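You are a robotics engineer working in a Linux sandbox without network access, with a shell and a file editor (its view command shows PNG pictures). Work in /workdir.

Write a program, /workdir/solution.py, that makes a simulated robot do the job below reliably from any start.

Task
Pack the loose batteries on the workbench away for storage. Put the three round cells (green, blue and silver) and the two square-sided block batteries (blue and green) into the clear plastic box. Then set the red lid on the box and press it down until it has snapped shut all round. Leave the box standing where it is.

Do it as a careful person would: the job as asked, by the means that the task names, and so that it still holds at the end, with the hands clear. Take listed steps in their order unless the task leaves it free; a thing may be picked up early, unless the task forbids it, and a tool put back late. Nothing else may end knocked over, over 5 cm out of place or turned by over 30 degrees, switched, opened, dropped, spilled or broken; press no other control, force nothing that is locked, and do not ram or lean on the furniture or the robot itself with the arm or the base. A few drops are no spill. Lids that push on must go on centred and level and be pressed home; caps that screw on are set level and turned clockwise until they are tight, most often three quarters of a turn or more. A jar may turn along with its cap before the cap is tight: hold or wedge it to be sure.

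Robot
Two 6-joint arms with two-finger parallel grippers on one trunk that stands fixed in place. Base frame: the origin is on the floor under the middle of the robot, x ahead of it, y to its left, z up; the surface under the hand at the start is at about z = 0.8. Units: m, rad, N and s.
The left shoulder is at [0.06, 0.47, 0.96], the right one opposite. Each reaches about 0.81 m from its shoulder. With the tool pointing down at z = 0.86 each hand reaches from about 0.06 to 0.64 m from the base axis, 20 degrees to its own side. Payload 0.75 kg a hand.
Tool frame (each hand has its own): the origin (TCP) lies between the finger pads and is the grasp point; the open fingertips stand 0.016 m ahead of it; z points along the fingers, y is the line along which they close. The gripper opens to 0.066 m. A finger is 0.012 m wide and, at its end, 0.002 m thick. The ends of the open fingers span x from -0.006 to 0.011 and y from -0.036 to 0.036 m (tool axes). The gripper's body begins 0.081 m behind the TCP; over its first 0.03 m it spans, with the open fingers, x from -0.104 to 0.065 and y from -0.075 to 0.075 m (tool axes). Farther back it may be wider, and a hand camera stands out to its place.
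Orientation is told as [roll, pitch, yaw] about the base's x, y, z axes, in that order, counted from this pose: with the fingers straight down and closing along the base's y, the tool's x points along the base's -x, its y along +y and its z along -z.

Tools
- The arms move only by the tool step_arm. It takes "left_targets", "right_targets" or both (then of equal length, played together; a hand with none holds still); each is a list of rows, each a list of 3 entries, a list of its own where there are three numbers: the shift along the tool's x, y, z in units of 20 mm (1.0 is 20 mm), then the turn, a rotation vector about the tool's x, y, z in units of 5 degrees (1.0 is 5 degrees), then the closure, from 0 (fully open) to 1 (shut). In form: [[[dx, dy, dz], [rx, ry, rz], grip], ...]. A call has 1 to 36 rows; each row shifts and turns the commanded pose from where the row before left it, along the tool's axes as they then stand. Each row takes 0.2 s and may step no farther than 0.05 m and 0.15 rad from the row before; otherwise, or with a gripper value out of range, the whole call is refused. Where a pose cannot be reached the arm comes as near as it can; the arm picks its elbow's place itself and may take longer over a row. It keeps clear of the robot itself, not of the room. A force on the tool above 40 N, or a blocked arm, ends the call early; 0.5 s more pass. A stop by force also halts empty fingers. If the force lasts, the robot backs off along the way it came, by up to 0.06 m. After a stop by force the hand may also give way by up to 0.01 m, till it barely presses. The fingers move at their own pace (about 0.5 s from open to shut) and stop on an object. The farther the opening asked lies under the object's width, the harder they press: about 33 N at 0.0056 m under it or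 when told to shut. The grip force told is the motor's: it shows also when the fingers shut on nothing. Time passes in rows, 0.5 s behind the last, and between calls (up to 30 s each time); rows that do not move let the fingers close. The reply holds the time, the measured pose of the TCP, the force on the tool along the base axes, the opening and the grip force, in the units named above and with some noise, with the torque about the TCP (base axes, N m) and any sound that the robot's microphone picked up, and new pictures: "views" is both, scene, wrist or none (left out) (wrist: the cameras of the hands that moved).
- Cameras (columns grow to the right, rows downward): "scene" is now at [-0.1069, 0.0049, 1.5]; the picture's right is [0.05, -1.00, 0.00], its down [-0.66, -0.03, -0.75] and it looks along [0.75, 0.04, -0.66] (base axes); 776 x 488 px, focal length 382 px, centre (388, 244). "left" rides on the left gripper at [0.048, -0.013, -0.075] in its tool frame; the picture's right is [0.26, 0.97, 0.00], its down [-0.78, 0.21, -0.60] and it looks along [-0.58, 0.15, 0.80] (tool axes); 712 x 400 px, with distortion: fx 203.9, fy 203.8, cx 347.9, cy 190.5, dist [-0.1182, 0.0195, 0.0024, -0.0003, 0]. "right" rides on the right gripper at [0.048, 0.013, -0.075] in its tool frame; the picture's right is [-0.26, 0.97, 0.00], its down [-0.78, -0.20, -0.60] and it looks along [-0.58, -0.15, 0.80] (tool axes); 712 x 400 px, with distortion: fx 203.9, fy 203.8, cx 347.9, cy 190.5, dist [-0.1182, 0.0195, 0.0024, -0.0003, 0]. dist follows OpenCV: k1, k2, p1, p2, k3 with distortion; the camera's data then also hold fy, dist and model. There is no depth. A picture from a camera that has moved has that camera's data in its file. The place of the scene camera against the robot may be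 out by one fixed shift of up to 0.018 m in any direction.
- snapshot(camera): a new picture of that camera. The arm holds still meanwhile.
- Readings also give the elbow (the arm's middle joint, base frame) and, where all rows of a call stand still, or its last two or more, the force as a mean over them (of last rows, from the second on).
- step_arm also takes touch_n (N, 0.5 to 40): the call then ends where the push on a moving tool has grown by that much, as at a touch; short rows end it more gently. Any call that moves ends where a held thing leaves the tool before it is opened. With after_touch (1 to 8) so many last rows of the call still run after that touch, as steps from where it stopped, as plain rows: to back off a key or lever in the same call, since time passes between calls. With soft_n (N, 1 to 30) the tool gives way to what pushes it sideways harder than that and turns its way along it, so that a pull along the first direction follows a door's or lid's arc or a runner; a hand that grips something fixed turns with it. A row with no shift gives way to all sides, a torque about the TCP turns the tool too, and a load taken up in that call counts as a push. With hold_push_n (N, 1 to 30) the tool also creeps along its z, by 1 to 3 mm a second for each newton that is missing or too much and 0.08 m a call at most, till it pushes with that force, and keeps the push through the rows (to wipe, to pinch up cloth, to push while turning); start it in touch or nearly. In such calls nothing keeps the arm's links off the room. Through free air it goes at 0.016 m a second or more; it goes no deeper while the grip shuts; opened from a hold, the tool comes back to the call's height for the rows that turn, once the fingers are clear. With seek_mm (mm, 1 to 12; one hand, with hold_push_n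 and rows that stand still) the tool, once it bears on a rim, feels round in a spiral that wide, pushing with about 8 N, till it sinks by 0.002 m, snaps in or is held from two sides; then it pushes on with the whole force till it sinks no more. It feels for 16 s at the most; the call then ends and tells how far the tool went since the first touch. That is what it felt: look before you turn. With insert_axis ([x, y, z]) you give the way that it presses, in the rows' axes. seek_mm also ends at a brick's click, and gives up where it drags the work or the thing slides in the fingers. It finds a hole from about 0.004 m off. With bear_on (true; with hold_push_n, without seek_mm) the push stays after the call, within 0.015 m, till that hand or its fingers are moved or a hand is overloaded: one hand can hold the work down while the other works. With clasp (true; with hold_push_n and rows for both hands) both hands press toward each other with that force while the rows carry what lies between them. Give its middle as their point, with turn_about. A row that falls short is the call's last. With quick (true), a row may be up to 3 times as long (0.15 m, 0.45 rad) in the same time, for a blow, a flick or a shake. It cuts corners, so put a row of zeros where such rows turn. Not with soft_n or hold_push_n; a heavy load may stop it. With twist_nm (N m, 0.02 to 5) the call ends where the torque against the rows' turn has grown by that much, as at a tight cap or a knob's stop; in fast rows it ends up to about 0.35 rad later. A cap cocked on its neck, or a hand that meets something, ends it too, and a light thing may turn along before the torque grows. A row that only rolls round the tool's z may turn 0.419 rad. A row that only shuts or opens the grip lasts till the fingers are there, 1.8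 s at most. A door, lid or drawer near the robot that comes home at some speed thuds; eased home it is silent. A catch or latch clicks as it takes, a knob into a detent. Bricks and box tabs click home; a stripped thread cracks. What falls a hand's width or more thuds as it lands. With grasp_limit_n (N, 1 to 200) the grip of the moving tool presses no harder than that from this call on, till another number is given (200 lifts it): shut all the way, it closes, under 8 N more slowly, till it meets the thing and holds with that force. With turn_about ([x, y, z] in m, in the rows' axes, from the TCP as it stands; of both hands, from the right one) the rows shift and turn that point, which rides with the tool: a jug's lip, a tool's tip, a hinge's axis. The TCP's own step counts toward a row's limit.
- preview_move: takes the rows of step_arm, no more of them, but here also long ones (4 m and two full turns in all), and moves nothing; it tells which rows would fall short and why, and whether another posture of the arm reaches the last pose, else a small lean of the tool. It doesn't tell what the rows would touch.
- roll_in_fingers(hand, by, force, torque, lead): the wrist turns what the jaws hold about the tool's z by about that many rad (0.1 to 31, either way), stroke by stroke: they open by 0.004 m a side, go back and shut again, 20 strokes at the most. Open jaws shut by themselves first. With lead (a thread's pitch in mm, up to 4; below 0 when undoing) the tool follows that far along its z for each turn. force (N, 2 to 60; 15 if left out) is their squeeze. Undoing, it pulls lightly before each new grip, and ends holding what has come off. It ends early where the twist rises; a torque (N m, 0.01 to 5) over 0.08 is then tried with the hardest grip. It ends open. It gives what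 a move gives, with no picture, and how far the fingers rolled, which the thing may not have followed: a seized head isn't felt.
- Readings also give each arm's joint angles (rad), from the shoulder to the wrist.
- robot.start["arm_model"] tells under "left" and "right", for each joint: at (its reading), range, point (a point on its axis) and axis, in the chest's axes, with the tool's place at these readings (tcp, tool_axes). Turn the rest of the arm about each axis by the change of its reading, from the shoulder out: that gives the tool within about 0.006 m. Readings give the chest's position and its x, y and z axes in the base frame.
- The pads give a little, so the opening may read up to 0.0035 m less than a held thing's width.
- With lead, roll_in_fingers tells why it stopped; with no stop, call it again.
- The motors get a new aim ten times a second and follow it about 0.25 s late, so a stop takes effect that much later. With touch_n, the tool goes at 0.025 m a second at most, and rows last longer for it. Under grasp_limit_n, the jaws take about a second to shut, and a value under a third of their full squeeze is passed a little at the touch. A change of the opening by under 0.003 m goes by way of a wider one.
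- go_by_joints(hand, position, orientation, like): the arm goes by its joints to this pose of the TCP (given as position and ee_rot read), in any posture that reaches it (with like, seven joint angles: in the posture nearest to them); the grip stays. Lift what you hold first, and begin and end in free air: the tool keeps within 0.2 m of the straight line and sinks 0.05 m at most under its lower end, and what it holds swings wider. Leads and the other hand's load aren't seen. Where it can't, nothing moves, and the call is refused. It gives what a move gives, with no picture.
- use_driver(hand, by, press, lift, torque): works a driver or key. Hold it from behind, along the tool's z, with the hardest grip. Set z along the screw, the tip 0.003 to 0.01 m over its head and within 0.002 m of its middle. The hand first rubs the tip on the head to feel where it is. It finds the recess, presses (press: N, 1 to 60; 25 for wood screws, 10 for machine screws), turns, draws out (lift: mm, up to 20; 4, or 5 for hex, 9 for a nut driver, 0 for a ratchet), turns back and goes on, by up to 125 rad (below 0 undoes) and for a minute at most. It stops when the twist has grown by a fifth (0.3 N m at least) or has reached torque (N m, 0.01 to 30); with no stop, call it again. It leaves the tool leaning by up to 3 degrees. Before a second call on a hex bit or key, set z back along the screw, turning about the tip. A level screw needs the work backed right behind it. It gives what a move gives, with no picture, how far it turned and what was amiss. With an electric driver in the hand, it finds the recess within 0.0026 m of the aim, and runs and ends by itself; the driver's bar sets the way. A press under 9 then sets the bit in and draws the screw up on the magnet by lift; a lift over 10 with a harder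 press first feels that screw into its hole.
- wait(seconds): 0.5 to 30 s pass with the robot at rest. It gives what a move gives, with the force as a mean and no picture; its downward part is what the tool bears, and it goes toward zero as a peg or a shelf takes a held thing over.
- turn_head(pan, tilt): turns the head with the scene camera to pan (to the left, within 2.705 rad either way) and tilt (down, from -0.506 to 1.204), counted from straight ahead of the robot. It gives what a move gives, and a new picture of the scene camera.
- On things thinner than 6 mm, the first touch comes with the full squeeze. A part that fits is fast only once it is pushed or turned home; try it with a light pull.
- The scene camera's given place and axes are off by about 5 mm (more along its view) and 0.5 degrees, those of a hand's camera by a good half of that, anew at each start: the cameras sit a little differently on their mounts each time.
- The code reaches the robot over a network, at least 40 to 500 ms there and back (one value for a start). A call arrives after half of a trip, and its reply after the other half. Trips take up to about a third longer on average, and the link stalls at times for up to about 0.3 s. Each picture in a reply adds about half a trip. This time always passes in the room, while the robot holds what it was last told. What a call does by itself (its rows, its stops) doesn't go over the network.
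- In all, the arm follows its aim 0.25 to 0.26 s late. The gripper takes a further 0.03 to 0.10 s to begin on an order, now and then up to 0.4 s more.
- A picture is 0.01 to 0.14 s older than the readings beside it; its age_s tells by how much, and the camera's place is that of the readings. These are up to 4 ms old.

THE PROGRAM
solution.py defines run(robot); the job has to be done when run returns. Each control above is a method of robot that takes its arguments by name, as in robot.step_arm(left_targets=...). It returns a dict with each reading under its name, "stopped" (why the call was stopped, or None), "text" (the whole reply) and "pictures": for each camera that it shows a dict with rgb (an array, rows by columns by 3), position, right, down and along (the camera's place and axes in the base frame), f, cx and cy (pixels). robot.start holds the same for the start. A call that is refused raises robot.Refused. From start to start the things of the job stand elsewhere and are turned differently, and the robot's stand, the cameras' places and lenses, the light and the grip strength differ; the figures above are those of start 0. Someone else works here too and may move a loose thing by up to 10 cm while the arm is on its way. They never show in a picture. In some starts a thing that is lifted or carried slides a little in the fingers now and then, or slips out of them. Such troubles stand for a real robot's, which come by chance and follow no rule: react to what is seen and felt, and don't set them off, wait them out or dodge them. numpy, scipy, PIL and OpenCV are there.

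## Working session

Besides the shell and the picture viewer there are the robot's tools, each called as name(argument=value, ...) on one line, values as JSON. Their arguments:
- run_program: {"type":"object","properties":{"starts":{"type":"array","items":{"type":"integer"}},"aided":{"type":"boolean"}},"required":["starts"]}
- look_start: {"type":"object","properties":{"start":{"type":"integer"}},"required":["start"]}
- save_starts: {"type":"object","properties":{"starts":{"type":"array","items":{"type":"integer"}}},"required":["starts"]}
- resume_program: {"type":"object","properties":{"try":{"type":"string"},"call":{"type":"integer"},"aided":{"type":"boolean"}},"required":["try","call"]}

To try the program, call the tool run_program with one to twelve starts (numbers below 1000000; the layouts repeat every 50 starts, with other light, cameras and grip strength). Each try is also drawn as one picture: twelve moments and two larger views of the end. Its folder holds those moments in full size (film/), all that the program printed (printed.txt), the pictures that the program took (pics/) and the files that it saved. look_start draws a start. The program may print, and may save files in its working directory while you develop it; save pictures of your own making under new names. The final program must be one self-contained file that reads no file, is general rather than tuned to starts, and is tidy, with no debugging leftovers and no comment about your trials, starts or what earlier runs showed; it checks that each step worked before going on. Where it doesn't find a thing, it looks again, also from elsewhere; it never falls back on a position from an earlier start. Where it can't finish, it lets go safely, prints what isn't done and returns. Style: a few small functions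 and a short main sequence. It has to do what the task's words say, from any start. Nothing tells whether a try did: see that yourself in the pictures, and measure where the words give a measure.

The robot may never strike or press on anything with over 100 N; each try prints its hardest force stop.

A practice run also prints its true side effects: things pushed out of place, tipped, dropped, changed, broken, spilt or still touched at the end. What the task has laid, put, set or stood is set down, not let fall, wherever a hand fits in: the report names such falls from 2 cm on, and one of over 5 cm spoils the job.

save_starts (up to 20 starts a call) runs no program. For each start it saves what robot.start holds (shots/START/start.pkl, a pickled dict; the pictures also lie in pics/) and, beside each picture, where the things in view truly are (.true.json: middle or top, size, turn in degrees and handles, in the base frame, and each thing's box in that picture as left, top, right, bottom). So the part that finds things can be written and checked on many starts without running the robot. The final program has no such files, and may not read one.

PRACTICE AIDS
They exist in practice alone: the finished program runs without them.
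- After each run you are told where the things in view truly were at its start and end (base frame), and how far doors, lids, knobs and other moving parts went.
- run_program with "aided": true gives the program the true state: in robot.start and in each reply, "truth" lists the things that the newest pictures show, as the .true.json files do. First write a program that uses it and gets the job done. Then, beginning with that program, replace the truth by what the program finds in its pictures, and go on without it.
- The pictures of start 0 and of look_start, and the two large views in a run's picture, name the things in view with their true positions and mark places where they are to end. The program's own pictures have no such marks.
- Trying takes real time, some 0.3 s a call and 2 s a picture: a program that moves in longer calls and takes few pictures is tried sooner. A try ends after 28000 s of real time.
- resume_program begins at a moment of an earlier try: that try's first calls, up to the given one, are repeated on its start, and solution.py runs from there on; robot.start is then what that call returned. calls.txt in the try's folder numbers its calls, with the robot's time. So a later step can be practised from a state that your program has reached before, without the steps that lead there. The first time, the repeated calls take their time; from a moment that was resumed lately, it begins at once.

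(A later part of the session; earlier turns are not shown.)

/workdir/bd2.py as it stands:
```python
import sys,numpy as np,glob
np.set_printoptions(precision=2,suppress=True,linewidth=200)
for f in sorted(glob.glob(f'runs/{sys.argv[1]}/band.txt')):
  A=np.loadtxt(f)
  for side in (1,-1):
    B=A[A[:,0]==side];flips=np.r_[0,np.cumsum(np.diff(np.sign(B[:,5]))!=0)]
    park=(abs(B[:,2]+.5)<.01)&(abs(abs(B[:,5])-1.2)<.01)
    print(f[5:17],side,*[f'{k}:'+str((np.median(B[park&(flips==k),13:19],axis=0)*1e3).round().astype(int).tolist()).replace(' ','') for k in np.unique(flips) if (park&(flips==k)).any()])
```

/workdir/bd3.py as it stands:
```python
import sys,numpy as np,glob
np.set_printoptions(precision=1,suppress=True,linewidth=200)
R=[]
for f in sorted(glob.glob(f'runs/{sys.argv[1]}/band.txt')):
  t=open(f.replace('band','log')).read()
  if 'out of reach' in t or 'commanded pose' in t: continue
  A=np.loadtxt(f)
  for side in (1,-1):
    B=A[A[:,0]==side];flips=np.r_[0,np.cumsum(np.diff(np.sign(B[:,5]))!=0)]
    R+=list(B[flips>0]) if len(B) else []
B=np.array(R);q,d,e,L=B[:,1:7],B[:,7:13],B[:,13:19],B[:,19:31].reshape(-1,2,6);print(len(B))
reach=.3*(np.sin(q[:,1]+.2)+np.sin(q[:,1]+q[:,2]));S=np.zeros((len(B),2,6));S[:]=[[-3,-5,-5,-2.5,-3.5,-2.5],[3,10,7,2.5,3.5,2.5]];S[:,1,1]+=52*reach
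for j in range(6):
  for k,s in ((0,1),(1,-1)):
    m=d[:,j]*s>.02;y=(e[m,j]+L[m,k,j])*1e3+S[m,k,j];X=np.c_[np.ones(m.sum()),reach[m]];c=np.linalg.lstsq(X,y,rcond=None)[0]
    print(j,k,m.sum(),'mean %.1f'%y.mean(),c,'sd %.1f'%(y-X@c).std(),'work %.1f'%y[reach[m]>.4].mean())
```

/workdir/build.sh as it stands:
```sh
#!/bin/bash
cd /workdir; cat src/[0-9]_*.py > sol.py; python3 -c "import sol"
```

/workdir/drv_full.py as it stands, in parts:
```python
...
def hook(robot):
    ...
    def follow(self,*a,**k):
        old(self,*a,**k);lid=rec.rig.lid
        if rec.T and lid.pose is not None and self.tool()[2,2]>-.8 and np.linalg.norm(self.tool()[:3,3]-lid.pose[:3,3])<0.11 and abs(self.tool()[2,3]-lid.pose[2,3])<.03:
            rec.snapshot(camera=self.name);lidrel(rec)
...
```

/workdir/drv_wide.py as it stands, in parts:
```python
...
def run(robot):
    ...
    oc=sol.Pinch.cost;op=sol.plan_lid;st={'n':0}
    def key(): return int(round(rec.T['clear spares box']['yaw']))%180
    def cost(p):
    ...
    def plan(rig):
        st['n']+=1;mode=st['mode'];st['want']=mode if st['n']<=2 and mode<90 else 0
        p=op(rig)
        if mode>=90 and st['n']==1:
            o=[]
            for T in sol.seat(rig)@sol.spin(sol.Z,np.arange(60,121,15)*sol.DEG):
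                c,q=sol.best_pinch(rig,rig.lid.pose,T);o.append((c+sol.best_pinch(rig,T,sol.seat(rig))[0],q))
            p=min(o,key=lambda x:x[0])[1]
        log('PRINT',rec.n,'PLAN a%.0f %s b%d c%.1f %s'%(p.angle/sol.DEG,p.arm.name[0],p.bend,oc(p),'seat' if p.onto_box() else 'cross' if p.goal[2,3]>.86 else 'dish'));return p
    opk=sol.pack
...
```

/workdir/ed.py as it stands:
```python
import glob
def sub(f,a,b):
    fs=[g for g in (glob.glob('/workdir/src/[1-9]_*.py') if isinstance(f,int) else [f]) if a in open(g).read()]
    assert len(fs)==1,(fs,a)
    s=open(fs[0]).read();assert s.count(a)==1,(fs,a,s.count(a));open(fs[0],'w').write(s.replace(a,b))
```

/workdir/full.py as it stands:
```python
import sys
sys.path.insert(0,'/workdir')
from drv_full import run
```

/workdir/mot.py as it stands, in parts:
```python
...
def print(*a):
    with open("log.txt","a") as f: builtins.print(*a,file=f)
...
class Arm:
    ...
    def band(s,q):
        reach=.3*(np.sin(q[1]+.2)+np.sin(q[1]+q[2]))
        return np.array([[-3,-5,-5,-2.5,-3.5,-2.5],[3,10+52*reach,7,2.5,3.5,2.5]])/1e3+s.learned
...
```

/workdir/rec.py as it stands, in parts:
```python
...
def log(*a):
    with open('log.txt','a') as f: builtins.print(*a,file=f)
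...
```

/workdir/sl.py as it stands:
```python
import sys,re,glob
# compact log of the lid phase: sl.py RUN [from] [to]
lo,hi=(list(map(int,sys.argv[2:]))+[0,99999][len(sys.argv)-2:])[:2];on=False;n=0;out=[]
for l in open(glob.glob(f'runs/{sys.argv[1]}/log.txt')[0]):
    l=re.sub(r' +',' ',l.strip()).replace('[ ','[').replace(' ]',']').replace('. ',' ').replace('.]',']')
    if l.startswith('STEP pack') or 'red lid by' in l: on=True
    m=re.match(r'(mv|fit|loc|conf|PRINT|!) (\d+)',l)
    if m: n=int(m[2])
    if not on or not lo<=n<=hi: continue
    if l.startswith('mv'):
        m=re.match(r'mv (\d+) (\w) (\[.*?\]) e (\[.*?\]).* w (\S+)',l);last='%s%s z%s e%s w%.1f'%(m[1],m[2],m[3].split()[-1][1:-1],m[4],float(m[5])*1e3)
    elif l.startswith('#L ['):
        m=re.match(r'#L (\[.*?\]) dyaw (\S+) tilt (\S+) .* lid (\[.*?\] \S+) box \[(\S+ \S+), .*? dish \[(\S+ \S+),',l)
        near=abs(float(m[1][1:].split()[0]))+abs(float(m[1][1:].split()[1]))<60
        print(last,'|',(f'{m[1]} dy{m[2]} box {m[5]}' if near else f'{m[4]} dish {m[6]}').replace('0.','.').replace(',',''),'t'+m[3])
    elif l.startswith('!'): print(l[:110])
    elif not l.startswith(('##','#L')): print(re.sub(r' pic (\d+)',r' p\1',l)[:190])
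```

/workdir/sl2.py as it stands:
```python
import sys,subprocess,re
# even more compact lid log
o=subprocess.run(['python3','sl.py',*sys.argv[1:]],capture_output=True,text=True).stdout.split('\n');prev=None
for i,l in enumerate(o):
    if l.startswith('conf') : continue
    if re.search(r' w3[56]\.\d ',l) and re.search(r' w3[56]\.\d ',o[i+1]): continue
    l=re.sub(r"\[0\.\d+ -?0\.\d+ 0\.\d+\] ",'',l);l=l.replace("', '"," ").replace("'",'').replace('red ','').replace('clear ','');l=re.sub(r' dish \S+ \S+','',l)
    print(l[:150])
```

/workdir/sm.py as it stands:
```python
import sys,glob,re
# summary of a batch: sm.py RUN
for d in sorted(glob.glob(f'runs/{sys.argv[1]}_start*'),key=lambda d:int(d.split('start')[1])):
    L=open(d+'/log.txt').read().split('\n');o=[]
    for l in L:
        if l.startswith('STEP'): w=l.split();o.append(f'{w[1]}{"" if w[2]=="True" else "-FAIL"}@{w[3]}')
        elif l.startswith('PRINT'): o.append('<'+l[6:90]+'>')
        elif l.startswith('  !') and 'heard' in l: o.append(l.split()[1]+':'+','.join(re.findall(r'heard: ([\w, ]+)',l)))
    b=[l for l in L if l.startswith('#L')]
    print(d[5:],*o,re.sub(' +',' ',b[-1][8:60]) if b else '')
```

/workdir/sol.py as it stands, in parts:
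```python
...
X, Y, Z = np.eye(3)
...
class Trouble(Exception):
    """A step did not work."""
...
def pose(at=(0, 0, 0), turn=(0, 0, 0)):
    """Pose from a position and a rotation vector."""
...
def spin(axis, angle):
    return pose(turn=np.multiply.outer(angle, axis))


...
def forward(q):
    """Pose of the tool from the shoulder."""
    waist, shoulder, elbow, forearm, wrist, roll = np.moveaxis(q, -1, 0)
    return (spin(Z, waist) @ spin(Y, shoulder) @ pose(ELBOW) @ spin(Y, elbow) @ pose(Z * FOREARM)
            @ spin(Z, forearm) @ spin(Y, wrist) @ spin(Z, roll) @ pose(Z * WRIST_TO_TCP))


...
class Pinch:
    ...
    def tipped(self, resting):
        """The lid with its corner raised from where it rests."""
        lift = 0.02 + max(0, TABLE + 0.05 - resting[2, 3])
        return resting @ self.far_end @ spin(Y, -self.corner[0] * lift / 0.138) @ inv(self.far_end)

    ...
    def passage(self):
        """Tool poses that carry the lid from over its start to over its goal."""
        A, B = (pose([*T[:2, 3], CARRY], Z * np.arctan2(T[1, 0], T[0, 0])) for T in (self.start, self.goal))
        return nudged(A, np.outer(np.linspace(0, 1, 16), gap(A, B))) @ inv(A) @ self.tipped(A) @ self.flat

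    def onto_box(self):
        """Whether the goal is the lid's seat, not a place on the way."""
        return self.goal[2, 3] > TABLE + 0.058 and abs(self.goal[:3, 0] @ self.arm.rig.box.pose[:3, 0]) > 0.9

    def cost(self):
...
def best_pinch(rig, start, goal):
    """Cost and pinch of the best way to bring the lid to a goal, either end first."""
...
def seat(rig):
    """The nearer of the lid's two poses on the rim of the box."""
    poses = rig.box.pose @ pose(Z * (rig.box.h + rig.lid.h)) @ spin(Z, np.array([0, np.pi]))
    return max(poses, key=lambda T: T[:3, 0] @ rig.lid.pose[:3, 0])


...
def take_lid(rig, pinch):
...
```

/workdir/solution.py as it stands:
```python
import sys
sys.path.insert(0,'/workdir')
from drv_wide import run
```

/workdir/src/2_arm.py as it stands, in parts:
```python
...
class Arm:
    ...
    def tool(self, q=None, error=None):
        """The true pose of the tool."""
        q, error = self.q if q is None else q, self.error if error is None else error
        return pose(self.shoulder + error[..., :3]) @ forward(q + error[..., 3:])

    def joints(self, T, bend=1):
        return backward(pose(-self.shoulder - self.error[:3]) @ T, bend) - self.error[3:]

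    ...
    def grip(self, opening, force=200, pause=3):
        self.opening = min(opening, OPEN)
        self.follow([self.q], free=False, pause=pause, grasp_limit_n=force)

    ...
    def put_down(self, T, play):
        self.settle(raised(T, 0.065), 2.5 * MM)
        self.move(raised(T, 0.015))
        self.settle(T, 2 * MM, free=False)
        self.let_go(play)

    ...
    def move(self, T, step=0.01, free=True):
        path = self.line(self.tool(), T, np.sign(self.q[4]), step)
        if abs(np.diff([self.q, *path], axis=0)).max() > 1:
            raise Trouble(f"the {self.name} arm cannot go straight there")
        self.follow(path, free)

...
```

```bash
cd /workdir && python3 sm.py 048 | sed 's/ dyaw.*//; s/PLAN //g; s/pack: the fingers//'; sed 's/B\[flips>0\]/B[1:]/' bd3.py > bd4.py; python3 bd4.py '048_*'; python3 bd2.py '048_start10*' | head -6; python3 sl2.py 048_start102 230 400 | cut -c1-130 | grep -v 'box True' | head -70
```

```text
048_start100 survey@59 pack@197 <218 a60 r b-1 c4.8 dish> <294 a60 r b1 c10.1 seat> 380:snap cover@400 press@431 rest@431 [ 0. 0. 31.]
048_start101 survey@61 pack@192 <212 a20 r b1 c3.2 cross> <283 a60 l b1 c1.1 seat> 394:snap cover@416 press@445 rest@445 [ 0. 0. 29.]
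048_start102 survey@59 <70  missed the silver cell> pack@239 <260 a12 r b1 c8.9 seat> <276 cover: stopped in row 4 (right hand): the held thing left the tool; the commande> <304 a12 r b1 c10.6 seat> cover@391 394:snap press@423 rest@423 [ 0. 0. 29.]
048_start103 survey@59 <69  missed the silver cell> pack@233 <254 a60 r b1 c4.0 dish> <320 a68 r b1 c5.8 seat> 401:snap cover@424 press@456 rest@456 [ 0. 0. 29.]
048_start106 survey@59 pack@194 <212 a44 r b1 c2.5 cross> <285 a36 l b-1 c1.1 seat> cover@371 374:snap press@403 rest@403 [ 0. 0. 29.]
048_start107 survey@60 <72  missed the silver cell> pack@234 <247 a20 r b1 c2.1 seat> 337:snap cover@359 press@390 rest@390 [-0.5 -0.9 31. ]
048_start110 survey@60 pack@199 <221 a52 r b1 c2.8 dish> <285 a68 r b1 c7.0 seat> cover@364 367:snap press@393 rest@393 [ 0. 0. 29.]
048_start114 survey@59 pack@200 <218 a52 r b1 c2.2 dish> <283 a60 r b1 c3.2 seat> cover@369 374:snap press@400 rest@400 [ 0. 0. 29.]
048_start117 survey@57 <69  missed the silver cell> pack@239 <257 a28 r b-1 c2.4 cross> <327 a28 l b-1 c1.5 seat> cover@408 411:snap press@438 rest@438 [ 0. 0. 29.]
048_start119 survey@59 pack@198 <220 a12 r b-1 c3.8 seat> cover@304 310:snap press@340 rest@340 [ 0. 0. 29.]
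048_start154 survey@59 pack@199 <219 a52 r b-1 c3.7 cross> <281 a44 l b1 c0.5 seat> cover@360 364:snap press@389 rest@389 [ 0. 0. 29.]
048_start163 survey@59 pack@198 <220 a12 r b1 c3.0 seat> cover@295 299:snap press@327 rest@327 [ 0. 0. 29.]
1327
0 0 404 mean -3.1 [-1.9 -3.3] sd 4.2 work -3.4
0 1 380 mean 3.9 [ 4.7 -2.1] sd 3.7 work 3.7
1 0 582 mean -5.5 [-6.6  2.3] sd 5.1 work -5.5
1 1 462 mean 27.6 [15.6 35.7] sd 4.8 work 32.7
2 0 586 mean -3.8 [-5.9  5.4] sd 6.1 work -3.1
2 1 467 mean 7.2 [5.8 2.9] sd 8.1 work 7.4
3 0 417 mean -4.9 [-1.9 -7.5] sd 4.4 work -5.5
3 1 359 mean 4.0 [2.  5.1] sd 4.6 work 4.6
4 0 471 mean -5.4 [-5.3 -0.2] sd 5.1 work -5.3
4 1 662 mean 3.6 [ 4.2 -1.4] sd 5.0 work 3.5
5 0 492 mean -1.8 [-0.6 -2.9] sd 5.0 work -2.2
5 1 371 mean 2.7 [ 4.2 -3.9] sd 5.7 work 2.3
048_start100 1 0:[-1,-4,4,-2,0,-3]
048_start100 -1 0:[-4,-1,1,1,1,-2] 1:[-1,-9,1,-5,2,0] 2:[0,0,-1,1,2,0]
048_start101 1 0:[-1,-1,3,2,-1,-1]
048_start101 -1 0:[-1,2,0,3,0,-2]
048_start102 1 0:[0,-3,3,0,0,2]
048_start102 -1 0:[1,0,2,0,2,3]
STEP pack True 239 t 517.1
loc 260 p61 lid True 0.55 yaw 90.2 tilt 0.0 ERR [-0.5 2.1 -0.1] 0.2 tt 0 [74/232 59/232 47/222 156/251 37/67] 3.7s
fit 260 p61 lid by [1 -0 -1] [0 -0 -0] yaw 90.1 tilt 0.2 ERR [0.3 2 -0.8] 0.1 tt 0 s0.55
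PRINT 260 PLAN a12 r b1 c8.9 seat
fit 267 p63 lid by [-0.2 -1.6 1.2] yaw 90.2 tilt 0.5 ERR 0.2 tt 0 [107/189]
272r z.8527 e[1.3 -1 0.3] w36.0 | [.41 -.19 .85] -9.0 t0
274r z.8528 e[1.2 0 0.1] w20.1 | [.411 -.192 .852] -9.0 t2
! 276 step_arm stopped in row 4 (right hand): the held thing left the tool; the commanded pose is now the meas
PRINT 276 cover: stopped in row 4 (right hand): the held thing left the tool; the commanded pose is now the measuone
277r z.857 e[0.5 -0.8 -0.5] w17.9 | [.412 -.187 .85] -93.0 t0
loc 304 p73 lid True 0.56 yaw 87.3 tilt 0.0 ERR [-0.9 2.1 -0.1] 0.3 tt 0 [73/229 59/236 68/215 148/247 36/67] 4.0s
fit 304 p73 lid by [1 -0 -1] [0 -0 -0] yaw 87.1 tilt 0.2 ERR [-0 1.9 -0.6] 0.1 tt 0 s0.57
PRINT 304 PLAN a12 r b1 c10.6 seat
fit 311 p75 lid by [-0.7 -1.2 1.1] yaw 87.1 tilt 0.6 ERR [-0.8 0.7 0.4] 0.1 tt 0 [92/191]
320r z.8505 e[-1.2 -0.1 -1.8] w35.9 | [.412 -.187 .85] -93.0 t0
322r z.8513 ew23.0 | [.412 -.188 .852] -93.0 t2
324r z.8688 e[0.2 -1.9 -1.5] w16.8 | [.414 -.186 .858] -94.0 t8
326r z.8686 e[-0.3 -0.2 -0.2] w16.3 | [.414 -.186 .858] -94.0 t8
328r z.8686 e[-0 -0.1 -0] w15.8 | [.414 -.186 .858] -94.0 t7
330r z.9286 e[-0.4 0.7 -2.1] w15.6 | [.414 -.182 .916] -94.0 t9
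332r z.9312 e[-1 -1.2 0.4] w15.6 | [-2.8 1.2 86] dy-2.0 box .395 .004 t10
fit 342 p90 lid by [-0 2 -3] [-1 0 -2] yaw 110.6 tilt 9.9 ERR [0.9 1.8 0.2] -0.4 tt 10 s0.61
343r z.8903 e[0.2 -2.3 -1.2] w15.6 | [-1.6 -3.7 52] dy-1.0 box .395 .004 t5
fit 350 p94 lid by [-0 0 -0] [-0 -0 -0] yaw 112.2 tilt 5.0 ERR [0.5 2.2 0.4] 0.2 tt 5 s0.61
351r z.8891 e[-0.5 -1 -1.8] w15.6 | [-2.9 -4.2 51] dy-1.0 box .395 .004 t5
353r z.8885 e[-0.4 -1 -2.5] w15.6 | [-2.5 -3.3 50] dy-1.0 box .395 .004 t5
355r z.8908 e[1 -0.4 -0.1] w15.6 | [-3 -2 52] dy-1.0 box .395 .004 t5
357r z.8819 e[1.8 0 -0.1] w15.6 | [-2.6 -1.1 43] dy-1.0 box .395 .004 t5
359r z.8831 e[0.5 -0.5 1.1] w15.6 | [-.4 -.9 44] dy.0 box .395 .0 t5
361r z.8729 e[0.1 -0.5 -1.1] w15.6 | [-.4 -.9 35] dy-1.0 box .395 -.001 t6
363r z.8737 e[-0.9 -0.8 -0.3] w15.6 | [0 0 35] dy.0 box .398 -.001 t6
365r z.8766 e[-0.5 0.4 2.1] w15.6 | [-.9 .4 37] dy.0 box .399 -.001 t5
367r z.8764 e[0.5 -0.8 -0.2] w21.8 | [-1.3 -.5 35] dy-1.0 box .399 -.001 t5
loc 391 p108 lid True 0.75 yaw 113.8 tilt 0.0 ERR [1.5 2.6 -0.1] -0.2 tt 0 [132/247 166/242 209/268 187/250 61/70] 2.5s
fit 391 p108 lid by [0 -0 -1] [0 -0 -0] yaw 113.7 tilt 0.4 ERR [1.6 2.5 -0.6] -0.3 tt 0 s0.80
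STEP cover True 391 t 869.6
! 394 step_arm None [heard: snap]
```

```bash
cd /workdir && cat > bd5.py <<'E'
import sys,numpy as np,glob
from sol import forward
np.set_printoptions(precision=1,suppress=True,linewidth=200)
R=[];G=[];F=[]
for g,f in enumerate(sorted(glob.glob(f'runs/{sys.argv[1]}/band.txt'))):
  A=np.loadtxt(f)
  for side in (1,-1):
    B=A[A[:,0]==side];flips=np.r_[0,np.cumsum(np.diff(np.sign(B[:,5]))!=0)]
    R+=list(B[1:]);G+=[2*g+(side<0)]*(len(B)-1);F+=list(flips[1:])
B=np.array(R);G=np.array(G);F=np.array(F);q,d,e,L=B[:,1:7],B[:,7:13],B[:,13:19],B[:,19:31].reshape(-1,2,6)
reach=.3*(np.sin(q[:,1]+.2)+np.sin(q[:,1]+q[:,2]));S=np.zeros((len(B),2,6));S[:]=[[-2,-2,-2,-3,-2.5,-3],[2,0,15,3,4,3]];S[:,1,1]+=100*reach;S[:,0,1]+=12*reach
out=forward(q*[0,1,1,1,1,1])[:,0,2]
for j in (1,2):
  for k,s in ((0,1),(1,-1)):
    for name,m in (('long',d[:,j]*s>.03),('short',(d[:,j]*s>.004)&(d[:,j]*s<.03))):
      y=(e[m,j]+L[m,k,j])*1e3+S[m,k,j];X=np.c_[np.ones(m.sum()),reach[m],out[m],F[m]==1,F[m]==2];c=np.linalg.lstsq(X,y,rcond=None)[0];r=y-X@c
      gm=np.array([r[G[m]==g].mean() for g in np.unique(G[m])])
      print(j,k,name,m.sum(),c,'sd %.1f between %.1f'%(r.std(),gm.std()),'e %.1f %.1f'%(e[m,j].mean()*1e3,e[m,j].std()*1e3))
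E
python3 bd5.py '048_*'
```

```text
1 0 long 597 [-4.3 15.4  0.9 -0.7 -2. ] sd 5.0 between 1.8 e -0.3 5.0
1 0 short 176 [-5.1 18.7  2.  -1.8 -1.1] sd 4.9 between 3.0 e 0.7 4.2
1 1 long 491 [ 1.  92.3  7.2  0.6 -1.7] sd 4.7 between 2.2 e 0.5 5.1
1 1 short 66 [ 4.6 88.2  4.6  1.  -0.7] sd 5.6 between 4.5 e -0.1 5.2
2 0 long 616 [-2.8  4.3  0.5 -2.1 -0.3] sd 6.0 between 2.6 e 0.1 5.6
2 0 short 138 [-9.8 17.1  4.6 -1.4 -4.6] sd 6.4 between 4.6 e -0.2 5.9
2 1 long 468 [14.5  1.1  0.3 -1.4  0.1] sd 8.3 between 4.0 e -0.2 7.8
2 1 short 140 [ 5.  23.8  3.   0.1 -1.4] sd 5.9 between 3.6 e 0.1 5.2
```

```bash
cd /workdir && cat runs/0[234]*_start*/log.txt 2>/dev/null | grep -h '^PRINT' | grep -v PLAN | cut -d' ' -f3- | cut -c1-70 | sed 's/row [0-9]*/row N/' | sort | uniq -c | sort -rn | head -30; ls -d runs/0[234]*_start* | wc -l; du -sh runs; df -h /workdir | tail -1
```

```text
     27 pack: the silver cell is nowhere to be seen
     13 cover: the fingers missed the red lid
     10 pack: the left arm did not arrive
      7 survey: the clear box is nowhere to be seen
      7 pack: the fingers missed the silver cell
      6 survey: the left arm has no free way
      6 cover: the box was moved
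      4 Not done: the batteries are not all in the box, and the lid is not on.
      3 rest: the left arm has no free way
      3 rest: the left arm did not arrive
      3 pack: the fingers missed the green cell
      3 pack: the fingers missed the blue cell
      3 cover: the red lid slipped out of the fingers
      3 cover: no way to take the lid to the box
      3 Not done: the lid is not on the box.
      2 press: the lid does not seat
      2 pack: stopped in row N (left hand): the arm was blocked; the commande
      2 pack: no way to take the green block to the box
      2 cover: the lid does not seat
      2 cover: stopped in row N (right hand): the held thing left the tool; th
      1 pack: the silver cell slipped out of the fingers
      1 pack: the green cell slipped out of the fingers
      1 pack: the green block slipped out of the fingers
      1 pack: the blue block slipped out of the fingers
      1 pack: stopped in row N (left hand): the force on the tool passed its l
      1 pack: no way to set the green cell down in the box
      1 cover: the right arm did not arrive
      1 cover: the red lid is not where it should be
      1 cover: the clear box is not where it should be
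      1 cover: stopped in row N (left hand): the force on the tool passed its 
98
13G	runs
/dev/vda        252G   15G   67G  19% /
```

```bash
cd /workdir && rm -f runs/0[0-3]*/log.pkl.bak; python3 - <<'E'
from ed import sub
sub(2,'''[[-2, 12 * reach - 2, -2, -3, -2.5, -3], [2, 100 * reach, 15, 3, 4, 3]]''','''[[-2, 16 * reach - 4, -2, -4, -3.5, -2.5], [2, 100 * reach, 15, 4, 4, 2.5]]''')
E
./build.sh; cat > drv_drop.py <<'E'
from drv_full import *
def run(robot):
    rec=hook(robot);st={'n':0};om=sol.move_lid;op=sol.plan_lid
    def key(): return int(round(rec.T['clear spares box']['yaw']))%180
    def plan(rig):
        p=op(rig);log('PRINT',rec.n,'PLAN a%.0f %s b%d c%.1f %s'%(p.angle/sol.DEG,p.arm.name[0],p.bend,p.cost(),'seat' if p.onto_box() else 'cross' if p.goal[2,3]>.86 else 'dish'));return p
    def move_lid(rig):
        st['n']+=1
        if st['n']>1: return om(rig)
        k=st['mode']
        if k<0:
            goal=rig.lid.pose.copy();goal[:3,3]=[goal[0,3]+(0,-.02,.02)[-k-1],goal[1,3]-.17,.8159];goal=goal@sol.spin(sol.Z,(0,1.3,.5)[-k-1])
            p=sol.best_pinch(rig,rig.lid.pose,goal)[1];sol.take_lid(rig,p);p.arm.follow(p.arm.joints(p.passage(),p.bend));p.arm.put_down(p.tipped(p.goal)@p.flat,sol.OPEN)
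        else:
            p=min((sol.best_pinch(rig,rig.lid.pose,T) for T in sol.seat(rig)@sol.spin(sol.Z,np.array([0,60,90,120])*sol.DEG)),key=lambda x:x[0])[1]
            sol.take_lid(rig,p);p.arm.follow(p.arm.joints(p.passage()[:k+1],p.bend));p.arm.held=None;p.arm.grip(.04);p.arm.move(p.arm.tool()@sol.pose(-.03*sol.Z),free=False)
        rec.snapshot(camera='scene');t=rec.T['lid'];log('PRINT',rec.n,'DROP',k,t['centre'],t['tilt']);rig.lid.astray=True
        raise sol.Trouble('x')
    opk=sol.pack
    def pack(rig):
        if 'mode' not in st:
            M={9:0,54:4,112:-1,4:8,154:12,99:8,117:-2,90:15,171:6,147:-3,35:10,109:5};st['mode']=M[min(M,key=lambda k:abs(k-key()))]
        opk(rig)
    sol.pack=pack;sol.plan_lid=plan;sol.move_lid=move_lid
    sol.run(rec)
E
sed 's/drv_full/drv_drop/' full.py > solution.py; python3 -c "import solution"
```

```text
(no output)
```

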